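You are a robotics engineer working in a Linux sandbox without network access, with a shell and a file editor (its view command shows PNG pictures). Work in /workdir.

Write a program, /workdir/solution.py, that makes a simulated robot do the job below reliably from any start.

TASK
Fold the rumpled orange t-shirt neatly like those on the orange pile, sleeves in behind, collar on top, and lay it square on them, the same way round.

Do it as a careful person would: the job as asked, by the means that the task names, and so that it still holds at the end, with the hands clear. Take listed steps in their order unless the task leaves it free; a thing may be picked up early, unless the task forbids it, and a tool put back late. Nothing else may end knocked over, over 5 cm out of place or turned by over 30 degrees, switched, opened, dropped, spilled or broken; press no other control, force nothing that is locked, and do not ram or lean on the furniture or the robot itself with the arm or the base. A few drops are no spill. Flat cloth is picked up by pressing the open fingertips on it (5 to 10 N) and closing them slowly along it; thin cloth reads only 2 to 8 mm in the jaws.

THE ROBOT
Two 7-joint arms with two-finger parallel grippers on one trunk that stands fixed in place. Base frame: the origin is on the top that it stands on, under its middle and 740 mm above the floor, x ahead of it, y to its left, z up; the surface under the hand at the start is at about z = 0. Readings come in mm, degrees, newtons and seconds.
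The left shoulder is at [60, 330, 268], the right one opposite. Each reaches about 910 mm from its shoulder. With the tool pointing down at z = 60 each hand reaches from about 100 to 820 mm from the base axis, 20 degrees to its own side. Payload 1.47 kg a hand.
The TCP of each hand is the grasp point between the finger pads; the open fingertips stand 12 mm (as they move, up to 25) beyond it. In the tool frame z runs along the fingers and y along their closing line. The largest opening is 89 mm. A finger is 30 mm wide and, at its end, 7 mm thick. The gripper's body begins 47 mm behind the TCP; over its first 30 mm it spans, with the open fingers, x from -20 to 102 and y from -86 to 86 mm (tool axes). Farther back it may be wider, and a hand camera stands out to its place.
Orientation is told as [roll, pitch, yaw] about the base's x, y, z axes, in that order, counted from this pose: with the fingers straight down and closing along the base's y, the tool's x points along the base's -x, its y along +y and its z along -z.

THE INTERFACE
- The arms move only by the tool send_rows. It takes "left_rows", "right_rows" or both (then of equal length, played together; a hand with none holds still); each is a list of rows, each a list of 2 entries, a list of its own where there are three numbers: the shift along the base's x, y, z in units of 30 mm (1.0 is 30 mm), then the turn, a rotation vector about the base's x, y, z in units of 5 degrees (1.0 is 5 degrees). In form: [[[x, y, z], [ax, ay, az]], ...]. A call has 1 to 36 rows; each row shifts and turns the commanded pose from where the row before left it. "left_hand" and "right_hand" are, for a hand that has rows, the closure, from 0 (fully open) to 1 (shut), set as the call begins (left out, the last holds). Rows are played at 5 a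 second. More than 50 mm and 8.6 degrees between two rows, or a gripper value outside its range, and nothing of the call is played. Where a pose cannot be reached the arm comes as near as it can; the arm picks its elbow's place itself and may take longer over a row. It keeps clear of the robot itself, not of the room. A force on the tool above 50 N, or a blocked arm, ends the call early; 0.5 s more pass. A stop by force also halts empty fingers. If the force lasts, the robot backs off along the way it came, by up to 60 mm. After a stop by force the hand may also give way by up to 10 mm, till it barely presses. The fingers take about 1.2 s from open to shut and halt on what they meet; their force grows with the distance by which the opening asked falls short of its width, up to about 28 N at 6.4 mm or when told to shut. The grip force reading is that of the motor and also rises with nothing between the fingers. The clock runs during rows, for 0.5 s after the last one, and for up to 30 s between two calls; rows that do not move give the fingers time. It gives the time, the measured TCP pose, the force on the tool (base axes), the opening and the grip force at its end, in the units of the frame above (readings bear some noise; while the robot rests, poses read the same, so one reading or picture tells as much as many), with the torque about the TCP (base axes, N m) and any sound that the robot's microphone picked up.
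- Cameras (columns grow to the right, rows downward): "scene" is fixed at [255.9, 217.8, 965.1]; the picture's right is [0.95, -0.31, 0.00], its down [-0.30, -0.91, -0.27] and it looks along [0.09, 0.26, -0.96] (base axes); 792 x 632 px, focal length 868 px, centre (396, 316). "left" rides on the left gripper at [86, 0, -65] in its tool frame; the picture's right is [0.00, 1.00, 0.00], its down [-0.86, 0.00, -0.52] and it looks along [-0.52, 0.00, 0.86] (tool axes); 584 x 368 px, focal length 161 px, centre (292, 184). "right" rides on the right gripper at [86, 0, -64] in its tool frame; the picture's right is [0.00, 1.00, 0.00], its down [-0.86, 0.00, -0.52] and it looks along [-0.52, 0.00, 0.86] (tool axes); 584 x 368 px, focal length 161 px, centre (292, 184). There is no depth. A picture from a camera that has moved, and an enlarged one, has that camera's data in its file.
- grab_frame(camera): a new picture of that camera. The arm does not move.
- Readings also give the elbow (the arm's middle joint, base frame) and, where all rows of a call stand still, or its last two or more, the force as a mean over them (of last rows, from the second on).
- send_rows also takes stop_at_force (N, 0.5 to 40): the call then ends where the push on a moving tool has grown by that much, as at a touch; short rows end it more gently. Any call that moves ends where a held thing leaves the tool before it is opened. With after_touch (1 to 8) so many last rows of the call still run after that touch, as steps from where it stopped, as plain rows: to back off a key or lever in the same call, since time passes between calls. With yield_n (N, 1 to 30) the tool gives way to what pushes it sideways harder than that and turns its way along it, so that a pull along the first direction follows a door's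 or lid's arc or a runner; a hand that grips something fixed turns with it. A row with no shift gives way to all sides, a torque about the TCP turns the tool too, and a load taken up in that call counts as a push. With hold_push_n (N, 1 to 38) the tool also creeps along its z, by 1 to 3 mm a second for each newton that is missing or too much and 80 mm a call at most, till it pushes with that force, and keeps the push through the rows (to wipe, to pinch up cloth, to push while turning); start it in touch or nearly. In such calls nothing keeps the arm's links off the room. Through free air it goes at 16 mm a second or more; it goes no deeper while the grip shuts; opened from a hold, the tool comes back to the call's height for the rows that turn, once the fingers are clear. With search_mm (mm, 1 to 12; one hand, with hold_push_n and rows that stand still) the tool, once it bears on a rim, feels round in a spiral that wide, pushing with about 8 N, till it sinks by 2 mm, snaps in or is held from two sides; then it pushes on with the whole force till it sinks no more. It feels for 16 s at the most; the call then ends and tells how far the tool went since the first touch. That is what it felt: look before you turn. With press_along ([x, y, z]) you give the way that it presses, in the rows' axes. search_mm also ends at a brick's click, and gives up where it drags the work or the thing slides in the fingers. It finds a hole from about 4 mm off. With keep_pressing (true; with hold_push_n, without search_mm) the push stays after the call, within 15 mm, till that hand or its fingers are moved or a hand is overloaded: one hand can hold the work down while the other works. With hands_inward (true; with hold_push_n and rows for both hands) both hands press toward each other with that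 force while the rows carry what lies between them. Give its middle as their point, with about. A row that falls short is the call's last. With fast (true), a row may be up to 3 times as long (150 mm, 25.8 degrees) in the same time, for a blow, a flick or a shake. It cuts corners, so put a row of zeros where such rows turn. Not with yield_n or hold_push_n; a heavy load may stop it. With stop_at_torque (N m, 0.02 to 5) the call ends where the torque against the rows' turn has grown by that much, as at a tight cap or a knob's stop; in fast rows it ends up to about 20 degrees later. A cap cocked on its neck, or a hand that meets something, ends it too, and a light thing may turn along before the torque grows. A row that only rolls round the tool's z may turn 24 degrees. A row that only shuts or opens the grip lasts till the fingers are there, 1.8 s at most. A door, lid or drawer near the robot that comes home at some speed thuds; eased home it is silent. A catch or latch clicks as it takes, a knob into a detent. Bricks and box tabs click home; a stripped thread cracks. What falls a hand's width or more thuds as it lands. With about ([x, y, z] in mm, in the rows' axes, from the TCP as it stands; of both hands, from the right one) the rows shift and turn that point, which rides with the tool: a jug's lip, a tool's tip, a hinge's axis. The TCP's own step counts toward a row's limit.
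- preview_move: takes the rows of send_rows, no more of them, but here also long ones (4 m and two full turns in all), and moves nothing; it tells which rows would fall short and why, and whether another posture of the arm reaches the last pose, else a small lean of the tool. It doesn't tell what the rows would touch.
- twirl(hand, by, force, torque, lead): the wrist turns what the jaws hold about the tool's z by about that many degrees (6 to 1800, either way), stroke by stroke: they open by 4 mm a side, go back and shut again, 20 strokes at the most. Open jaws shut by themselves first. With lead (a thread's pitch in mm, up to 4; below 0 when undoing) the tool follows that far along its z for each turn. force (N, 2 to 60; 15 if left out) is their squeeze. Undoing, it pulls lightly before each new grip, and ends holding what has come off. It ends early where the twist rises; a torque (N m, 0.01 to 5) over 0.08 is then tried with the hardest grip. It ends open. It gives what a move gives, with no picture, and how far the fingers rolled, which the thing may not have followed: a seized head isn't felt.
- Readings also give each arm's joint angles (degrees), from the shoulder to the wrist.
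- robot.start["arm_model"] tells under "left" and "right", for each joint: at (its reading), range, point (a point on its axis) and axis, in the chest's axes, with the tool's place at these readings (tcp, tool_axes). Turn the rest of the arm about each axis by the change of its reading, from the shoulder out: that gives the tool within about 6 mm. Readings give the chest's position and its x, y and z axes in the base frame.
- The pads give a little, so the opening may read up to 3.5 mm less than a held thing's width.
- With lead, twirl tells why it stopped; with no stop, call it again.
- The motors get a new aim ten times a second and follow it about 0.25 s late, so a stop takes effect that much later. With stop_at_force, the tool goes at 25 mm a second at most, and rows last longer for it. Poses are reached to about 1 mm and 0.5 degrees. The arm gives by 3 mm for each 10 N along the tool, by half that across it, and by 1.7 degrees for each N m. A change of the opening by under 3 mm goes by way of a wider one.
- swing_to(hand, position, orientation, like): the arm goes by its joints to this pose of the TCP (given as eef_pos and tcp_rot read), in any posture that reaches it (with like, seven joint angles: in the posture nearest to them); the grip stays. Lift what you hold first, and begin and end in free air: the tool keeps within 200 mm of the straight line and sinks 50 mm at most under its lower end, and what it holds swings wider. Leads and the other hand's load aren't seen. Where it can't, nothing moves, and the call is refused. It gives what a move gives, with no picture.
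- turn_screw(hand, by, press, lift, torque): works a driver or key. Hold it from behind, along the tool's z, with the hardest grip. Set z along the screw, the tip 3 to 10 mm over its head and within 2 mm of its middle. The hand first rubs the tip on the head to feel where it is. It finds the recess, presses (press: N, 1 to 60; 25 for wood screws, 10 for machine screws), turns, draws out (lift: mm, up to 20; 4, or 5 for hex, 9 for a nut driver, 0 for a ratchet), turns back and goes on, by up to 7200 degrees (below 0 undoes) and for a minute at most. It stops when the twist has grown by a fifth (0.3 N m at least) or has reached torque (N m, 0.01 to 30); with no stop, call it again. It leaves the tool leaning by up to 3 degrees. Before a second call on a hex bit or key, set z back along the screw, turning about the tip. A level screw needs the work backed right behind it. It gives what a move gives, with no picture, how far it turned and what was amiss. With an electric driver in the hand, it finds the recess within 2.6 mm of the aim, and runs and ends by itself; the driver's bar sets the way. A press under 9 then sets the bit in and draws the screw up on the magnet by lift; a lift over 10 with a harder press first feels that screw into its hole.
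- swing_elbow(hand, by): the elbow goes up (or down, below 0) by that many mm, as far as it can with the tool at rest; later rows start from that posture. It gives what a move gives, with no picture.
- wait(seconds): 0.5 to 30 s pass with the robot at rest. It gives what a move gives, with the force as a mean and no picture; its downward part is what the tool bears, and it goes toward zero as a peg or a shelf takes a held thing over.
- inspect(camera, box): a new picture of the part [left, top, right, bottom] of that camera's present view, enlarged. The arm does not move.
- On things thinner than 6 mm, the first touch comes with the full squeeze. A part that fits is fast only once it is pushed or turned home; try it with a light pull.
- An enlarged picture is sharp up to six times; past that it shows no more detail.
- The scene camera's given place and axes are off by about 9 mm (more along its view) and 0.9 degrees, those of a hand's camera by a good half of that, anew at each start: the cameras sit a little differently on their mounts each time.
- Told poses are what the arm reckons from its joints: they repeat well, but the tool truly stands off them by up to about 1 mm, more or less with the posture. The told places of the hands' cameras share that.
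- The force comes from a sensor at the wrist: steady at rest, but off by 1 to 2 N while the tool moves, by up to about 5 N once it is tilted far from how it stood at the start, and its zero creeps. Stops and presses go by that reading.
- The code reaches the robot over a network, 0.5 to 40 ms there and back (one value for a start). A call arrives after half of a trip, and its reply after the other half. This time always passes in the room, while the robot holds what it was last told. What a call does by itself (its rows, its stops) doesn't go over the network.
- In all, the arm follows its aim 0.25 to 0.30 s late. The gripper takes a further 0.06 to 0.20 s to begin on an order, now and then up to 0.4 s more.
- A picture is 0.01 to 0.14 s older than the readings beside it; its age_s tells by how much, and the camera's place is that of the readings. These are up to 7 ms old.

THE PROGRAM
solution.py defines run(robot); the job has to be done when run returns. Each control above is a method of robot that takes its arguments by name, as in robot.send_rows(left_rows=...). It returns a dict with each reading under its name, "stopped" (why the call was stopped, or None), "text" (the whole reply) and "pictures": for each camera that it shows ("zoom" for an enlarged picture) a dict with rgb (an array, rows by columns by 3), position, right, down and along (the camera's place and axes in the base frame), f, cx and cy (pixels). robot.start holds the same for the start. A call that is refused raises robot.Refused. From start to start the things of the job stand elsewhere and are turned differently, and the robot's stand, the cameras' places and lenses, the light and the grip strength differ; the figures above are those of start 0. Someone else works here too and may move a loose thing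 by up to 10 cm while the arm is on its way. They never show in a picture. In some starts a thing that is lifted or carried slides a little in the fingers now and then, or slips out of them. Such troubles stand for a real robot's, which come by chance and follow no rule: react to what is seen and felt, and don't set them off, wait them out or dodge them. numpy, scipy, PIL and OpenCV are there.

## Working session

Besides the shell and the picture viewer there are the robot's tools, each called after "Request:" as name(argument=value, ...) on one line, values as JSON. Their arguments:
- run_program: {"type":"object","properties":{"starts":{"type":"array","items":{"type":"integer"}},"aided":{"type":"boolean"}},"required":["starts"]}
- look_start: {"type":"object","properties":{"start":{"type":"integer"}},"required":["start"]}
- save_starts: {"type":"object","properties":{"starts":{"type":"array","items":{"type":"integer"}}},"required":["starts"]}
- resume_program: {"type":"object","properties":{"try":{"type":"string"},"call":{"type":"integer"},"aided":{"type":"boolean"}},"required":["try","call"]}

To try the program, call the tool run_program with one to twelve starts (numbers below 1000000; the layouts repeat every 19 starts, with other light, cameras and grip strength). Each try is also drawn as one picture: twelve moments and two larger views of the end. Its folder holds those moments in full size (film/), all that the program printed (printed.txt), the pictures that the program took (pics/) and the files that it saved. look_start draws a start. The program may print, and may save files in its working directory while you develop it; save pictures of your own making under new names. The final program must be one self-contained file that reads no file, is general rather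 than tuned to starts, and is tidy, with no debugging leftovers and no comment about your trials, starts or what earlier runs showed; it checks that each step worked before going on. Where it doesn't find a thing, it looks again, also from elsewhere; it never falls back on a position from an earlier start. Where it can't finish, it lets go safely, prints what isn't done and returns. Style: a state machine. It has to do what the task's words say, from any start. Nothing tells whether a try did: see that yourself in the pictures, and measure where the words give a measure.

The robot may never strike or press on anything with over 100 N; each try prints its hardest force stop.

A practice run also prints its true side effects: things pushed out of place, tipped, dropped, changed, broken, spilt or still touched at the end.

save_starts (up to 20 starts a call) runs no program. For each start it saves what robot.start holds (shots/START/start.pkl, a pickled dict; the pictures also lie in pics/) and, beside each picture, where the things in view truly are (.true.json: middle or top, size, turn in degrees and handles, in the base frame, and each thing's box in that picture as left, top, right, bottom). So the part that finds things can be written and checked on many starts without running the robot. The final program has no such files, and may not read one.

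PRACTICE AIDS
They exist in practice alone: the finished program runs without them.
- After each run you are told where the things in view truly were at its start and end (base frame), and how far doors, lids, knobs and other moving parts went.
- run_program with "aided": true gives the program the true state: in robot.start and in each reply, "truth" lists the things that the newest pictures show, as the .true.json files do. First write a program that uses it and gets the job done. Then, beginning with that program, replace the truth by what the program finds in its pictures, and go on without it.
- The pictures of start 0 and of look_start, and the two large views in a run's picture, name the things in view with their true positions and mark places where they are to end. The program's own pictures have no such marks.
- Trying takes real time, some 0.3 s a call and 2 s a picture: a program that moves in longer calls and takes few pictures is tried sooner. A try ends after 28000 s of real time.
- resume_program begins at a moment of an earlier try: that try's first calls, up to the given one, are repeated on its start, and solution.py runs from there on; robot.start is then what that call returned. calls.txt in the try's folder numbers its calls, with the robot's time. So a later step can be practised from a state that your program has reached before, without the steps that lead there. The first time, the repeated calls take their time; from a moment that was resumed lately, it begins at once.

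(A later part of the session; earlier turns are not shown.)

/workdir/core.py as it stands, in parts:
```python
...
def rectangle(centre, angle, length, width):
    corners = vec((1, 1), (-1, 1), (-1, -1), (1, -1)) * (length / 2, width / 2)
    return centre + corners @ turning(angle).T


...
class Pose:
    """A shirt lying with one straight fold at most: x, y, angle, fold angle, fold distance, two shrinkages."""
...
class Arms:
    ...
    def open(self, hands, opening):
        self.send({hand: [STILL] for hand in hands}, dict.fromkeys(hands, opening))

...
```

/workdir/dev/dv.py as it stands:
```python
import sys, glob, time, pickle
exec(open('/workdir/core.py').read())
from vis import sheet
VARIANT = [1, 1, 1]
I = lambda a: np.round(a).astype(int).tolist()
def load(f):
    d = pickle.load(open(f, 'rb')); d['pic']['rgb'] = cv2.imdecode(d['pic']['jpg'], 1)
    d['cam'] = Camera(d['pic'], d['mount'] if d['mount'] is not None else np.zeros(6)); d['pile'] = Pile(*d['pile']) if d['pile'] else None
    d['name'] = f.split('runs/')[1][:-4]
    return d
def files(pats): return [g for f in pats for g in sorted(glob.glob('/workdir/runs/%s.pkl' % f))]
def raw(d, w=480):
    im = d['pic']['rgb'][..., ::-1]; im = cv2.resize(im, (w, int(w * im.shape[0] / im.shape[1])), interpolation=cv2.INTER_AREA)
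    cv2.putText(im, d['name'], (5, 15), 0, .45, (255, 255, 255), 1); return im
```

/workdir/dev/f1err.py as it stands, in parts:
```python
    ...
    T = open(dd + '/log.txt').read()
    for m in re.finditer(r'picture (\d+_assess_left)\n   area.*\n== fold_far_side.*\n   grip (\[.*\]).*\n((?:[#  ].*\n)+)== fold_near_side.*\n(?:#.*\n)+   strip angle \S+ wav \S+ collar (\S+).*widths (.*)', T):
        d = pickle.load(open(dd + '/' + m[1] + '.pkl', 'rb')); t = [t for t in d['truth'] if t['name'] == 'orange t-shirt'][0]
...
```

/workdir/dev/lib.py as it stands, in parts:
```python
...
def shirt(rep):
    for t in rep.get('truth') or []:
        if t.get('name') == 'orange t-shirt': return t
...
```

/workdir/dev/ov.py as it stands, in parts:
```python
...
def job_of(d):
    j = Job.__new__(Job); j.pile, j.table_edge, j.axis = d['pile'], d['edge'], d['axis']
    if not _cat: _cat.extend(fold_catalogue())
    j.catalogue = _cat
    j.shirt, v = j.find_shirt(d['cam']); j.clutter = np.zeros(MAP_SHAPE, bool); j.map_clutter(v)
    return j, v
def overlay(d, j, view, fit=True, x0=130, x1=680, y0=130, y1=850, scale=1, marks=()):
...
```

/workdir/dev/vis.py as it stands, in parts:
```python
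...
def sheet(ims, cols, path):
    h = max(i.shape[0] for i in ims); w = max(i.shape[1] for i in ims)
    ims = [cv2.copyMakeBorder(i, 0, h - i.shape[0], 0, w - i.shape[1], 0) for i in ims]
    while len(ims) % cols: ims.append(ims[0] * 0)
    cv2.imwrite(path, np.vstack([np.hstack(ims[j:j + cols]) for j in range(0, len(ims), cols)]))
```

```bash
cd /workdir/dev; cat sum.py; python3 sum.py 027 | cut -c1-420; grep -h "score\|PASSED" ../runs/027_start*/log.txt; python3 fin.py 4 0.8 '027_start*/*check_right'
```

```text
import sys, glob, re
for run in sys.argv[1:]:
  for d in sorted(glob.glob('/workdir/runs/%s_start*' % run), key=lambda s: int(s.split('start')[1])):
    out = []; last = ''
    for l in open(d + '/log.txt'):
        l = l.rstrip()
        m = re.match(r'== (\w+) \(after call (\d+)', l)
        if m:
            if m[1] not in ('assess', 'survey'): out.append('%s@%s' % ({'shake_out': 'shk', 'spread': 'spr', 'turn_over': 'TO', 'fold_far_side': 'F1', 'fold_near_side': 'F2', 'lay_on_pile': 'T3', 'recover': 'rec'}.get(m[1], m[1]), m[2]))
        elif re.match(r'#\d+ \d+r', l): last = ' '.join(l.split()[:3])
        elif l.startswith('#') or l.startswith('   pile') or l.startswith('   grip'): pass
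        elif l.startswith('   area'):
            w = l.split(); out.append('(%dk i%s %s)' % (int(w[1]) / 1000, w[3], w[5][1:4]))
        else: out.append('\n      [' + l.strip()[:170] + ']')
    print(d.split('/')[-1], last, ' '.join(out))
027_start3 #217 3316r 524.2s (28k i241 .00) shk@29 shk@40 spr@47 (92k i2076 .92) TO@58 (119k i877 .96) shk@70 spr@79 (125k i0 .94) shk@92 spr@99 (106k i723 .96) TO@110 (102k i0 .87) TO@121 (117k i0 .89) TO@132 (116k i1895 .90) TO@143 (126k i0 .92) TO@154 (112k i2319 .90) TO@165 (118k i0 .92) TO@176 (99k i2163 .90) TO@187 (89k i2417 .89) shk@198 spr@205 (104k i2283 .91) TO@216 
      [stopping] 
      [The shirt lies folded on the pile.]
027_start4 #210 2995r 503.9s (30k i188 .00) shk@31 shk@42 spr@49 (122k i2565 .93) TO@62 (127k i781 .95) shk@74 spr@82 (104k i315 .96) TO@93 (129k i0 .96) shk@105 spr@112 (129k i0 .95) shk@123 spr@136 (100k i0 .96) TO@149 (142k i0 .96) TO@160 (142k i2189 .95) F1@171 F2@179 
      [strip angle 107.8 wav 6.7 collar 110.3 miss 2.9 len 476 widths [272, 329, 282, 282, 286, 281]] T3@188 
      [strip angle 109.2 wav 7.9 collar 112.3 miss 3.2 len 473 widths [214, 210, 209, 219, 220, 207]] check@206 
      [score 0.91 shift [-17.  24.] turn 1.5 beyond pile 32 shirt 55] 
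      [check: it lies off the pile and something sticks out] take_from_pile@209 
      [stopping] 
      [The shirt lies folded on the pile.]
027_start5 #219 3101r 519.6s (30k i327 .00) shk@31 shk@42 spr@49 (95k i1620 .90) TO@60 (122k i1288 .91) TO@72 (124k i0 .90) shk@83 spr@90 
      [! stopped in row 13 (left hand): the held thing left the tool; the commanded pose is now the measured one] 
      [spread: the cloth slipped from the left hand] rec@95 (39k i990 .00) shk@104 shk@118 spr@125 (92k i0 .95) TO@136 (145k i0 .93) TO@150 (151k i2690 .96) F1@161 F2@169 
      [strip angle 107.5 wav 4.7 collar 98.3 miss 2.3 len 479 widths [288, 345, 290, 288, 288, 283]] T3@178 
      [strip angle 108.5 wav 5.7 collar 111.6 miss 2.7 len 474 widths [219, 208, 208, 214, 215, 199]] check@197 
      [score 0.96 shift [-14.  26.] turn 7.5 beyond pile 39 shirt 67] 
      [check: it lies off the pile and it lies askew and something sticks out] take_from_pile@200 shk@202 shk@218 
      [stopping] 
      [The shirt lies folded on the pile.]
027_start6 #261 3385r 588.0s (31k i210 .00) shk@33 shk@44 spr@51 (104k i829 .93) TO@62 (139k i1476 .98) TO@74 (161k i0 .95) TO@85 (150k i1921 .96) F1@97 F2@105 
      [strip angle 96.1 wav 7.1 collar 118.8 miss 3.1 len 494 widths [288, 356, 303, 290, 292, 290]] T3@114 
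      [strip angle 97.2 wav 7.0 collar 124.6 miss 3.2 len 491 widths [211, 212, 214, 215, 207, 199]] 
      [lay_on_pile: the strip is 199 to 215 mm wide, or lopsided] F1@119 F2@127 
      [strip angle 94.8 wav 2.1 collar 91.7 miss 1.9 len 491 widths [308, 343, 283, 285, 288, 288]] T3@136 
      [strip angle 95.0 wav 1.8 collar 95.9 miss 2.1 len 486 widths [218, 217, 218, 220, 220, 214]] check@154 
      [score 0.92 shift [-9.  7.] turn -1.5 beyond pile 33 shirt 35] 
      [check: it lies off the pile and something sticks out] take_from_pile@160 shk@162 shk@175 spr@182 (95k i950 .94) TO@199 (158k i0 .94) TO@210 (157k i2664 .96) F1@221 F2@229 
      [strip angle 96.1 wav 4.4 collar 108.4 miss 3.2 len 491 widths [293, 351, 305, 294, 295, 291]] T3@238 
      [strip angle 97.6 wav 5.6 collar 124.4 miss 2.6 len 486 widths [224, 221, 220, 218, 216, 207]] 
      [! stopped in row 10 (right hand): the held thing left the tool; the commanded pose is now the measured one] 
      [lay_on_pile: the cloth slipped from the right hand] rec@246 (67k i0 .00) shk@260 
      [stopping] 
      [The shirt lies folded on the pile.]
027_start9 #227 3463r 527.2s (29k i245 .00) shk@29 shk@40 spr@47 (115k i2898 .94) TO@58 (115k i152 .92) shk@70 spr@77 (129k i0 .95) shk@88 spr@98 (78k i1124 .92) shk@109 spr@116 (71k i0 .00) shk@127 spr@134 (103k i0 .96) TO@145 (144k i1499 .97) F1@156 F2@164 
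      [strip angle 98.7 wav 2.6 collar 94.7 miss 2.9 len 483 widths [289, 350, 277, 270, 269, 267]] T3@173 
      [strip angle 98.9 wav 3.5 collar 112.8 miss 3.0 len 479 widths [205, 207, 209, 212, 209, 208]] check@193 
      [score 0.90 shift [ 4. 32.] turn 13.5 beyond pile 49 shirt 77] 
      [check: it lies off the pile and it lies askew and something sticks out] take_from_pile@200 shk@204 spr@211 (100k i0 .93) shk@226 
      [stopping] 
      [The shirt lies folded on the pile.]
027_start10 #259 3506r 589.8s (30k i198 .00) shk@29 shk@40 spr@47 (139k i0 .95) shk@60 spr@73 (98k i0 .93) TO@86 (141k i2998 .95) F1@99 F2@107 
      [strip angle 99.0 wav 1.2 collar 112.2 miss 1.8 len 471 widths [314, 351, 294, 294, 293, 291]] T3@116 
      [strip angle 99.3 wav 2.2 collar 114.2 miss 1.9 len 469 widths [215, 214, 217, 219, 228, 225]] check@132 
      [score 0.95 shift [-12.  -1.] turn 4.5 beyond pile 27 shirt 26] 
      [check: it lies off the pile and something sticks out] take_from_pile@139 shk@141 spr@148 (88k i9 .90) TO@163 (147k i1845 .95) F1@175 F2@183 
      [strip angle 99.3 wav 1.6 collar 143.8 miss 2.6 len 482 widths [319, 371, 320, 289, 286, 290]] 
      [fold_near_side: the collar would not be in the middle] rec@186 (145k i0 .96) TO@191 (150k i2462 .96) F1@202 F2@210 
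      [strip angle 99.6 wav 4.5 collar 104.3 miss 3.2 len 479 widths [281, 325, 297, 298, 294, 293]] T3@219 
      [strip angle 101.1 wav 4.9 collar 123.6 miss 3.2 len 478 widths [207, 206, 211, 211, 200, 195]] 
      [lay_on_pile: the strip is 195 to 211 mm wide, or lopsided] F1@222 F2@230 
      [strip angle 98.1 wav 2.7 collar 108.5 miss 3.3 len 487 widths [283, 325, 290, 295, 297, 293]] T3@239 
      [strip angle 99.6 wav 3.0 collar 115.2 miss 3.1 len 482 widths [209, 209, 209, 213, 206, 205]] check@255 
      [score 0.88 shift [-11.  21.] turn 1.5 beyond pile 50 shirt 46] 
      [check: it lies off the pile and something sticks out] take_from_pile@258 
      [stopping] 
      [The shirt lies folded on the pile.]
027_start11 #207 3014r 518.8s (31k i322 .00) shk@29 shk@40 spr@47 (82k i1944 .85) shk@58 spr@65 (112k i0 .95) shk@76 spr@86 (123k i3387 .93) TO@99 (141k i2174 .96) TO@111 (139k i0 .93) TO@122 (144k i1608 .96) TO@133 (144k i1936 .94) TO@144 (121k i2026 .94) TO@155 (155k i0 .96) TO@166 (154k i2986 .94) TO@177 (152k i3175 .95) shk@188 spr@195 (123k i3281 .94) TO@206 
      [stopping] 
      [The shirt lies folded on the pile.]
027_start12 #208 3297r 520.4s (30k i155 .00) shk@31 shk@44 shk@55 shk@66 shk@77 shk@88 shk@99 shk@110 shk@121 spr@128 (85k i0 .92) TO@139 (151k i2332 .96) TO@150 (149k i0 .96) TO@161 (135k i1653 .94) TO@172 (118k i0 .91) TO@185 (131k i2218 .93) TO@196 (110k i0 .93) TO@207 
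      [stopping] 
      [The shirt lies folded on the pile.]
027_start14 #212 2966r 508.4s (31k i195 .00) shk@29 shk@40 spr@47 (103k i731 .93) TO@58 (137k i1487 .94) TO@70 (131k i0 .90) TO@82 (151k i2495 .92) TO@93 (152k i2741 .94) TO@104 (151k i2591 .95) TO@117 (134k i0 .91) TO@128 (144k i1920 .90) TO@139 (147k i2229 .92) shk@150 spr@157 (122k i238 .91) shk@168 spr@175 (121k i2925 .95) TO@186 
      [! the left upper arm leant on something, up to 43 N] 
      [! stopped in row 15 (left hand): the arm was blocked (upper arm on something outside); the commanded pose is now the measured one] 
      [turn_over: the left hand fell short: stopped in row 15 (left hand): the arm was blocked (upper arm on something outside); the commanded pose is now the measured one] rec@190 (71k i839 .00) shk@211 
      [stopping] 
      [The shirt lies folded on the pile.]
027_start15 #257 3629r 598.4s (30k i280 .00) shk@29 spr@36 (102k i0 .93) shk@49 spr@63 (98k i2314 .95) TO@74 (82k i0 .96) shk@85 spr@92 (121k i3022 .96) TO@103 (147k i0 .95) TO@114 (146k i2454 .97) F1@125 F2@133 
      [strip angle 96.4 wav 2.2 collar 108.2 miss 2.9 len 491 widths [305, 348, 283, 282, 282, 279]] T3@142 
      [strip angle 96.1 wav 2.2 collar 108.2 miss 3.1 len 487 widths [213, 216, 218, 222, 224, 225]] check@160 
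      [score 0.91 shift [-20.  14.] turn 1.5 beyond pile 21 shirt 22] 
      [check: it lies off the pile and something sticks out] take_from_pile@166 shk@170 spr@178 (89k i238 .91) TO@193 (148k i2643 .96) TO@205 (146k i3096 .94) F1@216 F2@224 
      [strip angle 95.3 wav 2.7 collar 114.7 miss 3.1 len 493 widths [268, 335, 275, 264, 271, 275]] T3@233 
      [strip angle 96.3 wav 3.3 collar 114.6 miss 3.3 len 487 widths [216, 208, 210, 223, 220, 218]] check@251 
      [score 0.89 shift [-5. 18.] turn 3.0 beyond pile 36 shirt 54] 
      [check: it lies off the pile and something sticks out] take_from_pile@256 
      [stopping] 
      [The shirt lies folded on the pile.]
027_start16 #239 3348r 539.7s (31k i287 .00) shk@29 shk@40 spr@47 (79k i515 .85) shk@62 spr@69 (125k i0 .95) TO@80 (136k i0 .94) shk@92 spr@99 (76k i0 .88) shk@110 spr@118 (124k i0 .95) TO@129 (131k i1619 .94) TO@140 (146k i0 .95) TO@151 (140k i2896 .95) F1@162 F2@170 
      [strip angle 108.4 wav 6.9 collar 98.9 miss 2.7 len 487 widths [300, 339, 303, 316, 327, 332]] 
      [fold_near_side: the hem does not lie spread and free] rec@173 (146k i0 .94) TO@178 (146k i2721 .96) F1@189 F2@197 
      [strip angle 107.2 wav 7.0 collar 124.7 miss 3.4 len 480 widths [271, 315, 300, 300, 297, 289]] 
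      [fold_near_side: the collar would not be in the middle] rec@200 (134k i0 .91) shk@205 shk@218 spr@225 (97k i1732 .85) shk@238 
      [stopping] 
      [The shirt lies folded on the pile.]
027_start17 #201 3140r 505.6s (31k i187 .00) shk@31 shk@44 spr@51 (64k i0 .00) shk@66 spr@74 (108k i0 .95) shk@85 spr@95 (100k i1960 .95) TO@106 (72k i0 .00) shk@117 spr@124 (104k i2137 .94) TO@135 (139k i0 .93) shk@148 shk@159 spr@166 (106k i0 .94) TO@177 (133k i0 .92) TO@189 (135k i2214 .92) TO@200 
      [stopping] 
      [The shirt lies folded on the pile.]
   score 0.95 shift [-12.  -1.] turn 4.5 beyond pile 27 shirt 26
   score 0.88 shift [-11.  21.] turn 1.5 beyond pile 50 shirt 46
   score 0.91 shift [-20.  14.] turn 1.5 beyond pile 21 shirt 22
   score 0.89 shift [-5. 18.] turn 3.0 beyond pile 36 shirt 54
   score 0.91 shift [-17.  24.] turn 1.5 beyond pile 32 shirt 55
   score 0.96 shift [-14.  26.] turn 7.5 beyond pile 39 shirt 67
   score 0.92 shift [-9.  7.] turn -1.5 beyond pile 33 shirt 35
   score 0.90 shift [ 4. 32.] turn 13.5 beyond pile 49 shirt 77
027_start10/139_check_right pile est [-1, -4] -2.4 49  H[-107, -70, 60] H[-72, 124, 36] S[1, 54, 56] S[20, -61, 65] N[-99, -14, 58] box [[114, -120], [121, 113], [-80, 117], [-109, -102]] top 93
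027_start10/258_check_right pile est [0, -4] -2.4 49  H[-97, -115, 48] H[-69, 140, 15] S[-1, 9, 55] S[17, -72, 68] N[-101, -6, 52] box [[120, -128], [115, 143], [-64, 160], [-97, -115]] top 89
027_start15/166_check_right pile est [1, -4] -1.6 47  H[-91, -34, 61] H[-85, 57, 58] S[-13, 40, 58] S[-9, -25, 60] N[-109, -9, 63] box [[120, 106], [-106, 104], [-106, -97], [113, -111]] top 99
027_start15/256_check_right pile est [0, -4] -1.6 47  H[-88, -131, 11] H[-81, 17, 57] S[-6, -18, 55] S[26, -92, 57] N[-58, 6, 86] box [[124, 111], [-105, 93], [-90, -140], [116, -141]] top 105
027_start4/209_check_right pile est [0, -5] -1.6 54  H[-95, -110, 29] H[-82, 52, 61] S[-13, 26, 56] S[43, -105, 59] N[-118, -4, 52] box [[108, -133], [131, 108], [-108, 92], [-97, -117]] top 92
027_start5/200_check_right pile est [0, -4] -1.5 48  H[-103, -102, 51] H[-90, 68, 58] S[-3, 26, 65] S[42, -72, 67] N[-107, -9, 53] box [[117, -118], [124, 108], [-105, 98], [-103, -102]] top 96
027_start6/160_check_right pile est [0, -6] -1.1 48  H[-99, -84, 62] H[-88, 6, 61] S[1, 87, 61] S[-30, -40, 55] N[-109, -4, 60] box [[120, 96], [-102, 88], [-103, -130], [106, -124]] top 88
027_start9/200_check_right pile est [-1, -5] -0.6 41  H[-134, -38, 60] H[-128, 52, 67] S[21, -20, 57] S[107, -94, 73] N[-65, 5, 80] box [[90, 143], [-130, 125], [-101, -88], [112, -155]] top 93
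```

View /workdir/pics/b.jpg

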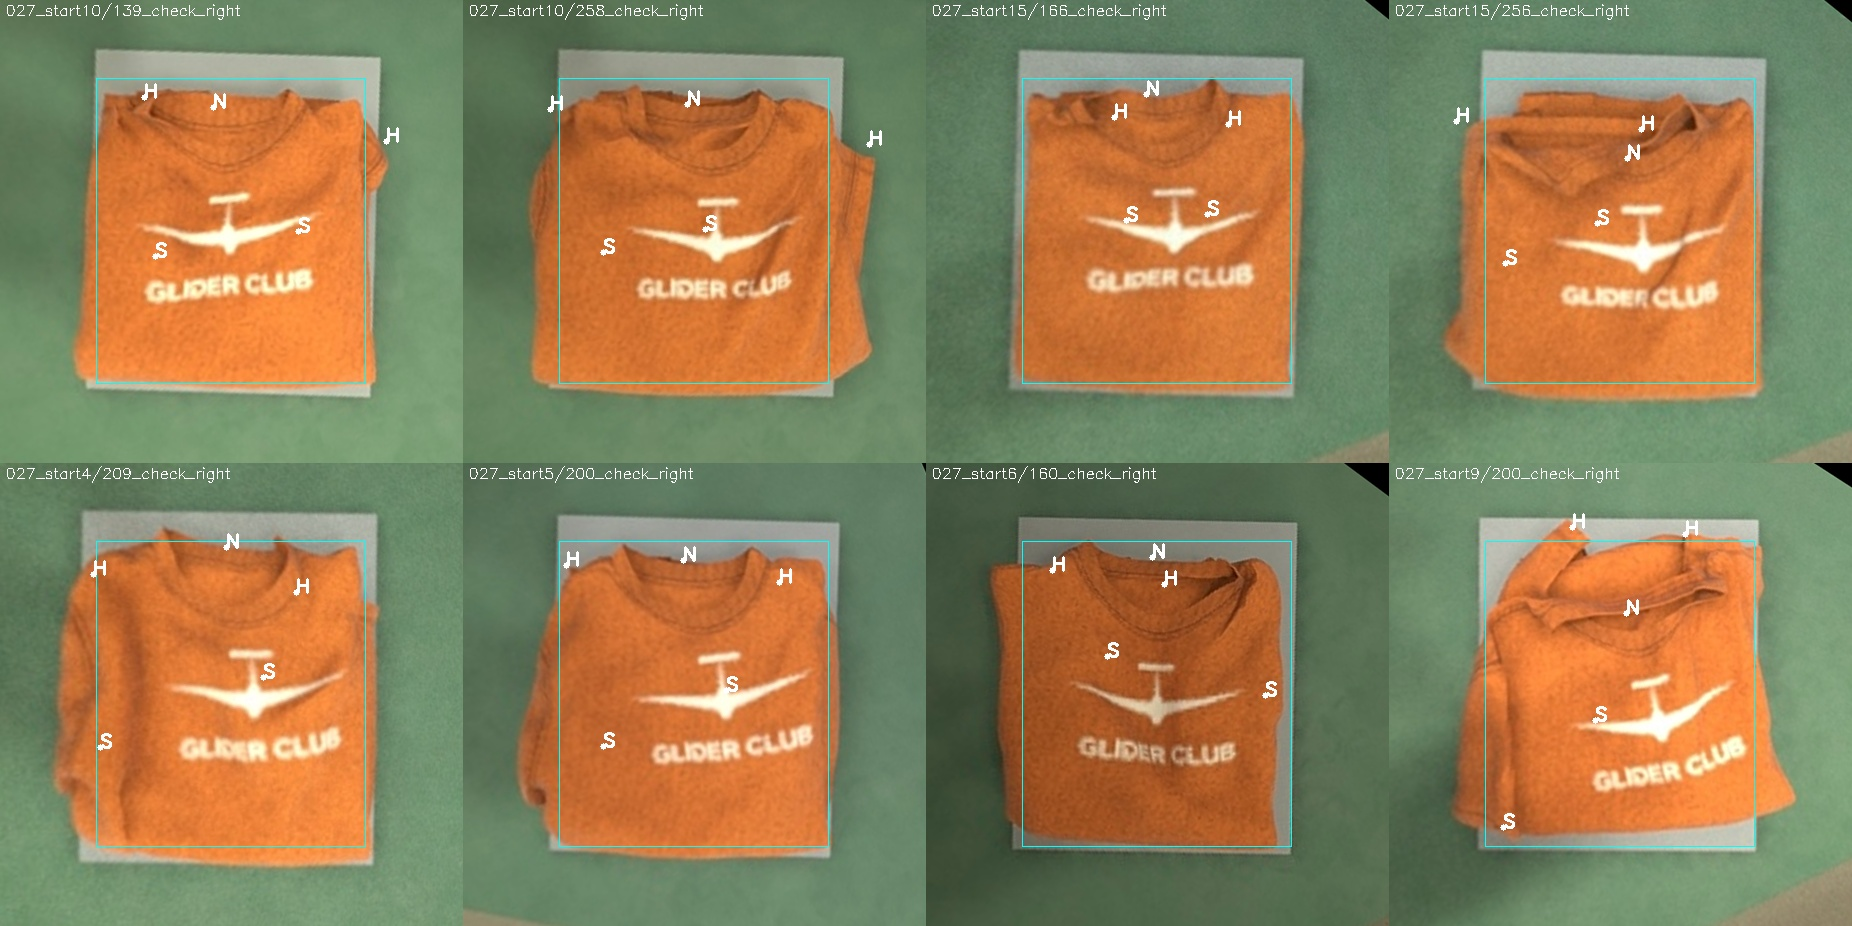

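```bash
cd /workdir/dev; cat > ov3.py <<'E'
from ov import *
import re
ims=[]
for f in files(sys.argv[3:]):
    d=load(f); j,v=job_of(d)
    if j.shirt is None or j.shirt.area<40000: continue
    L=open(f.rsplit('/',1)[0]+'/log.txt').read(); i=L.index('picture '+d['name'].split('/')[1]); t=L[i:i+700]
    m=re.search(r'fit ([\d.]+) (\[.*\])',t.split('==')[0])
    if m: j.shirt.pose=Pose(eval(m[2])); j.shirt.fit=float(m[1])
    n=re.search(r'== (\w+).*\n   grip (\[.*\])',t); marks=[]
    if n:
        g=np.array(eval(n[2])); marks=g[:2] if g.ndim==2 else [g]
    im=overlay(d,j,v,x0=90,x1=660,y0=60,y1=830,scale=float(sys.argv[2]),marks=marks)
    cv2.rectangle(im,(0,0),(im.shape[1],18),(0,0,0),-1)
    cv2.putText(im,'%s %.2f %s %s'%(d['name'][4:].replace('_assess_left',''),j.shirt.fit,n[1][:9] if n else '', g[2].tolist() if n and g.ndim==2 else ''),(3,13),0,.42,(255,255,255),1)
    ims.append(im)
sheet(ims,int(sys.argv[1]),'/workdir/pics/b.jpg')
E
python3 ov3.py 6 0.42 '027_start3/*assess_left' '027_start11/*assess_left' '027_start14/*assess_left'
```

```text
(no output)
```

View /workdir/pics/b.jpg

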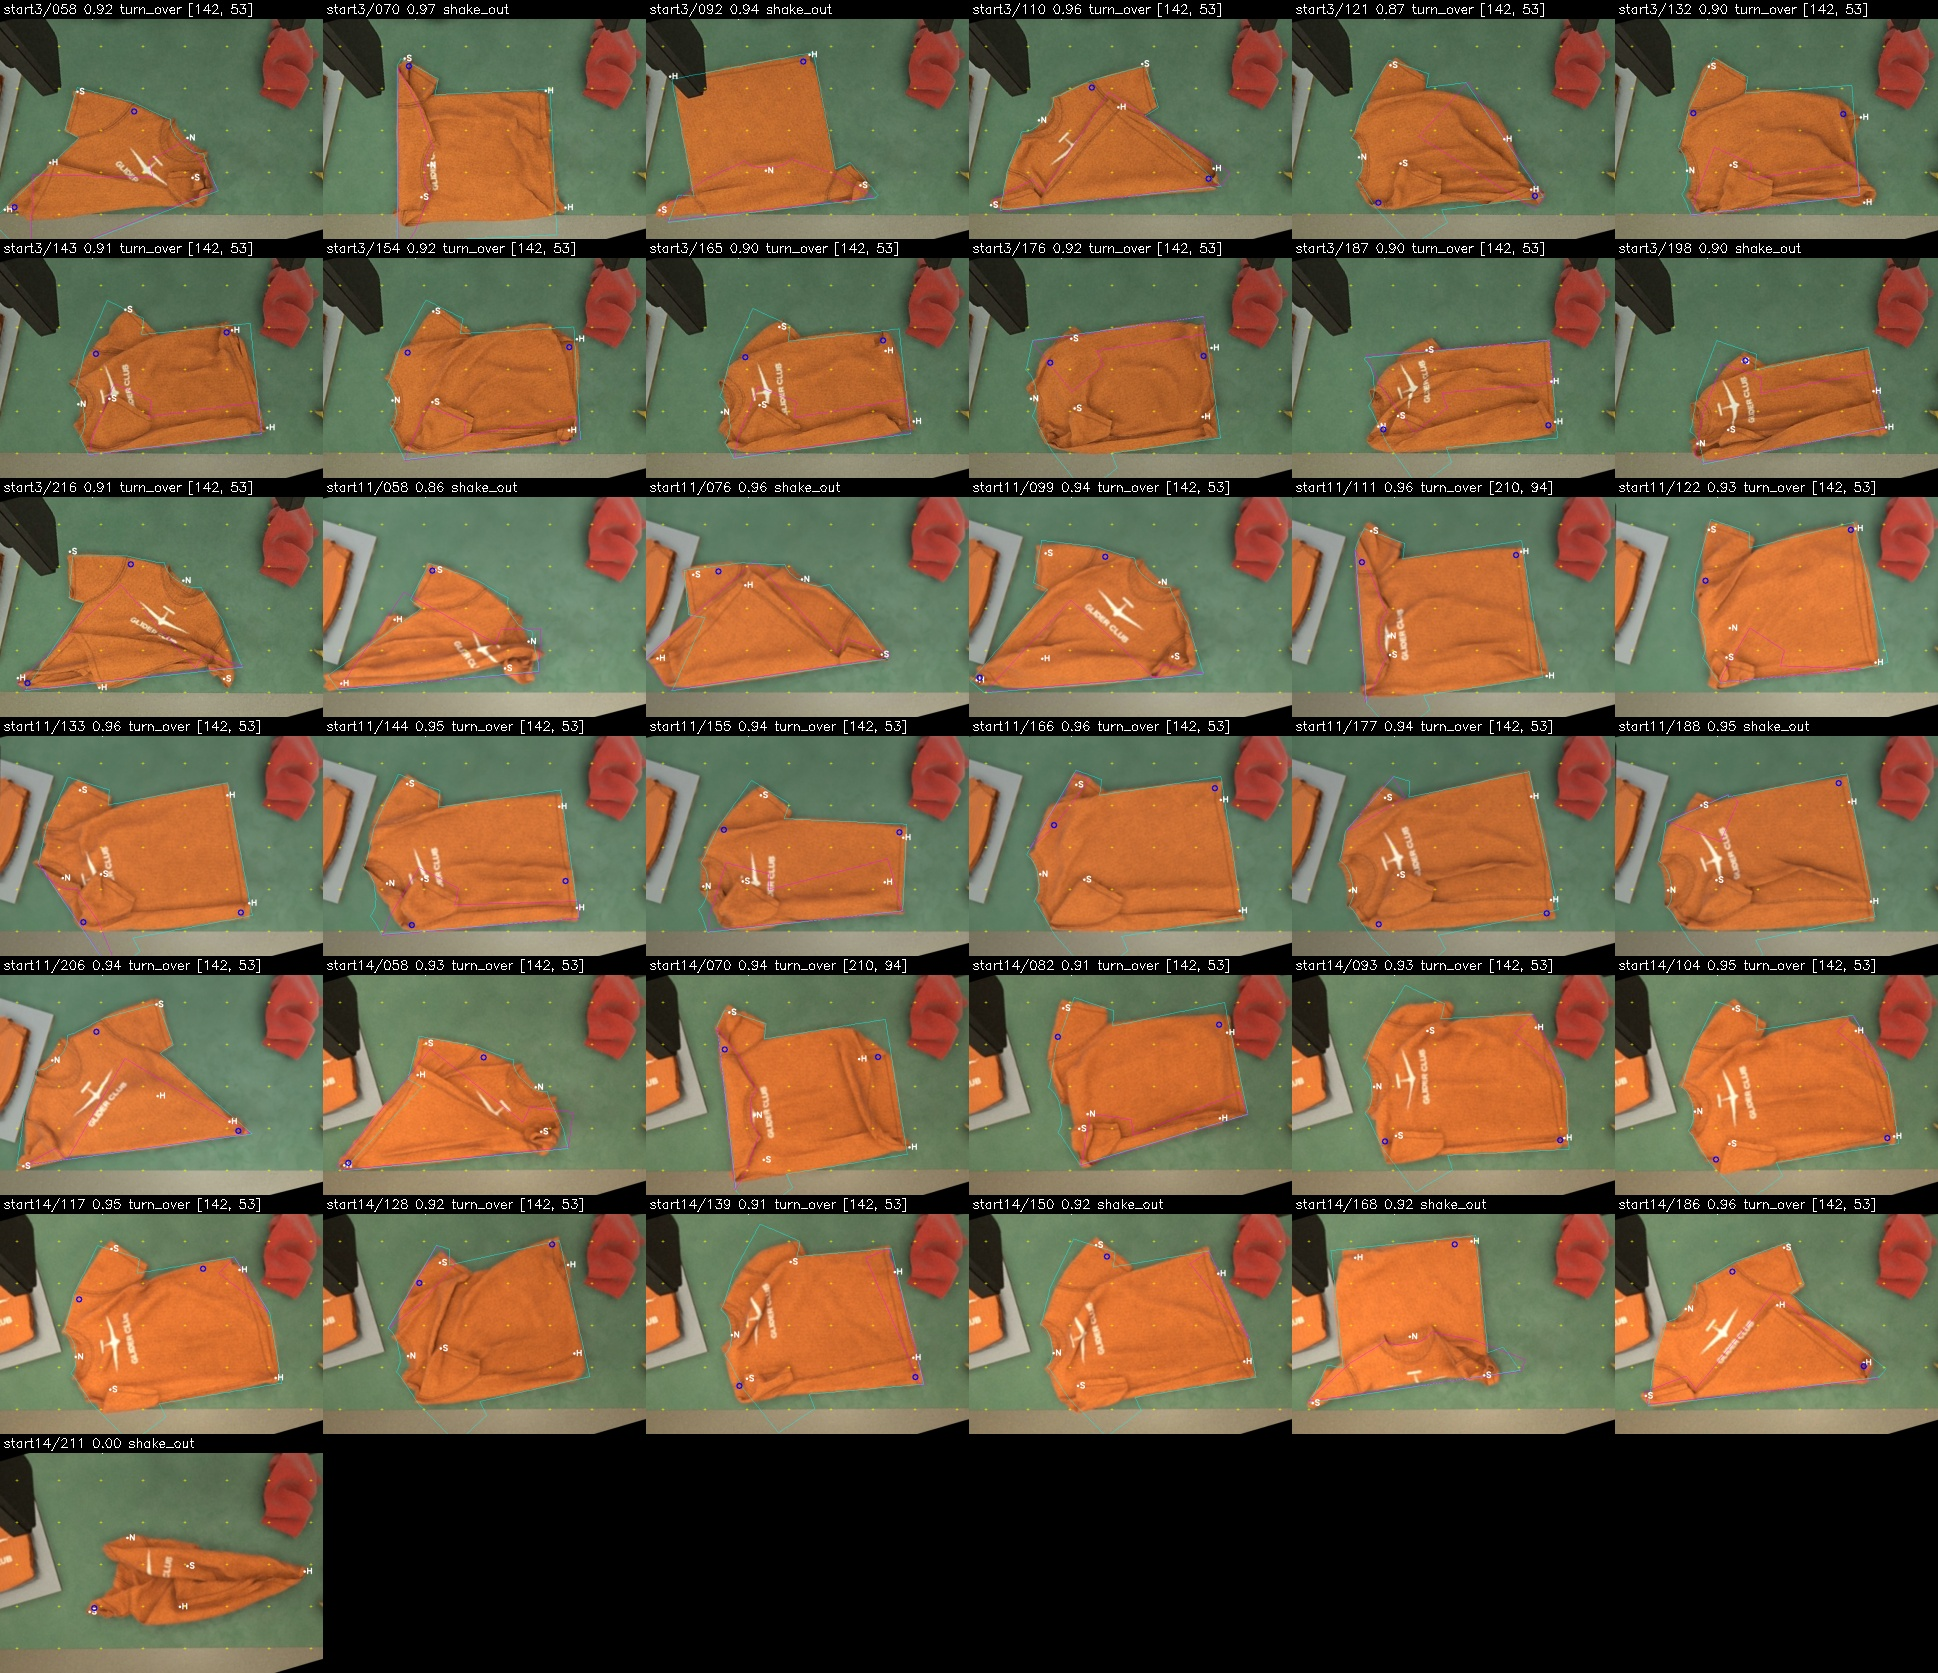

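```bash
cd /workdir/dev; python3 ov3.py 6 0.42 '027_start12/*assess_left' '027_start16/*assess_left' '027_start17/*assess_left' '027_start4/*assess_left'
```

```text
(no output)
```

View /workdir/pics/b.jpg

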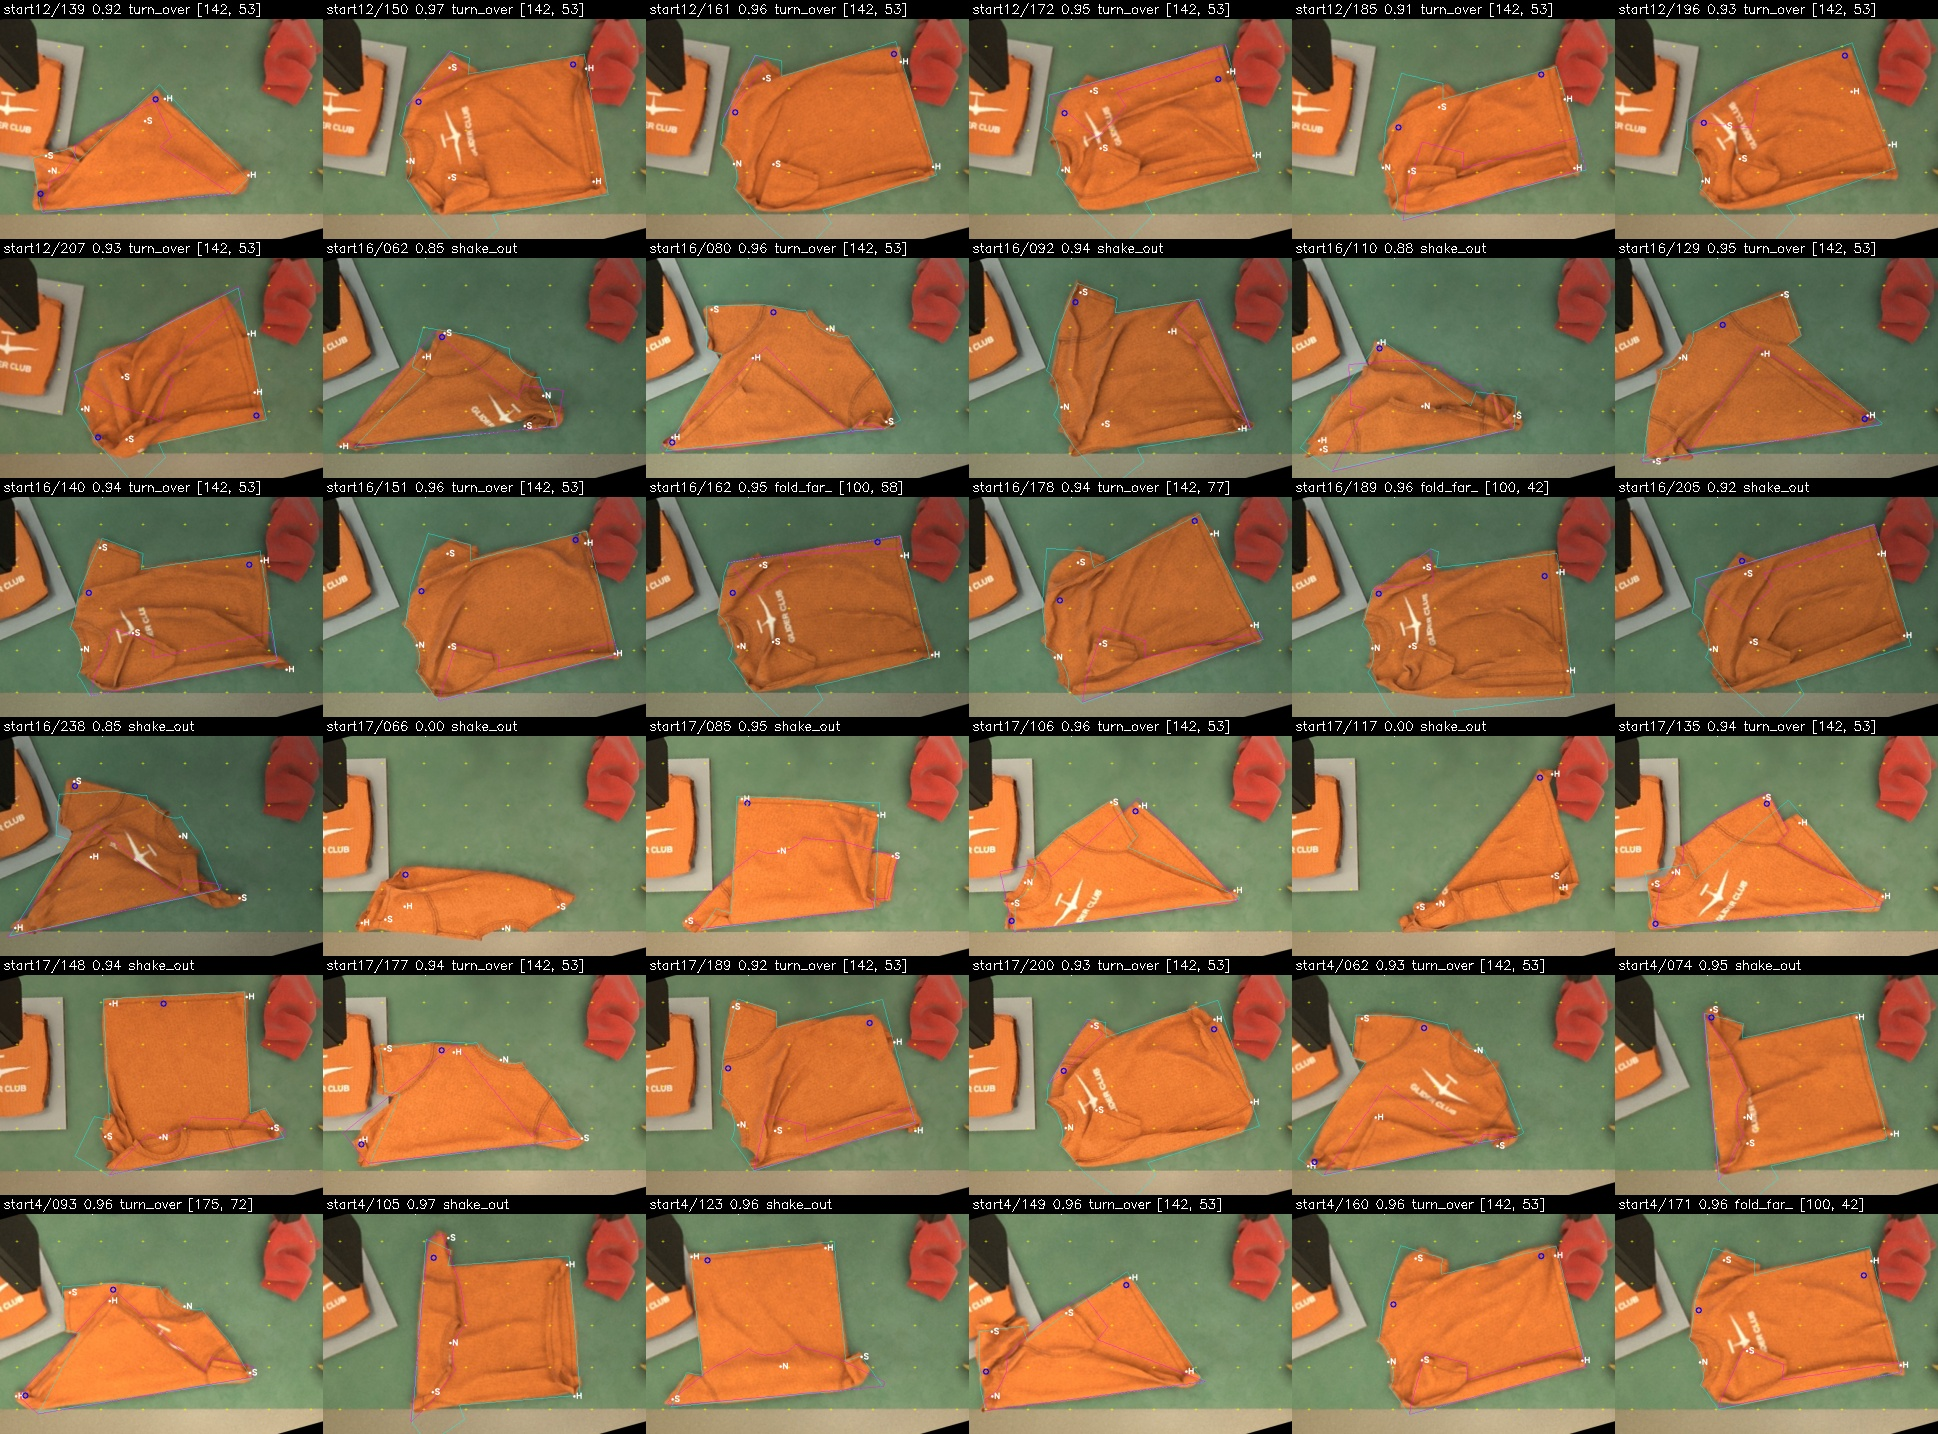

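```bash
cd /workdir/dev; python3 - <<'E'
from ov import *
import re
ims=[]
for s in (10,15,4,5,6,9):
    fs=files(['027_start%d/*lay_on_pile_left'%s]); ck=[int(f.split('/')[-1][:3]) for f in files(['027_start%d/*check_right'%s])]
    for c in ck:
        g=[f for f in fs if c-32<int(f.split('/')[-1][:3])<c]
        g=g[-2:]
        d=load(g[0]); j,v=job_of(d); ims.append(overlay(d,j,v,x0=200,x1=630,y0=190,y1=790,scale=.8))
        ims.append(cv2.resize(raw(load(g[1]),480),(480,344)))
sheet(ims,4,'/workdir/pics/b.jpg')
E
```

```text
(no output)
```

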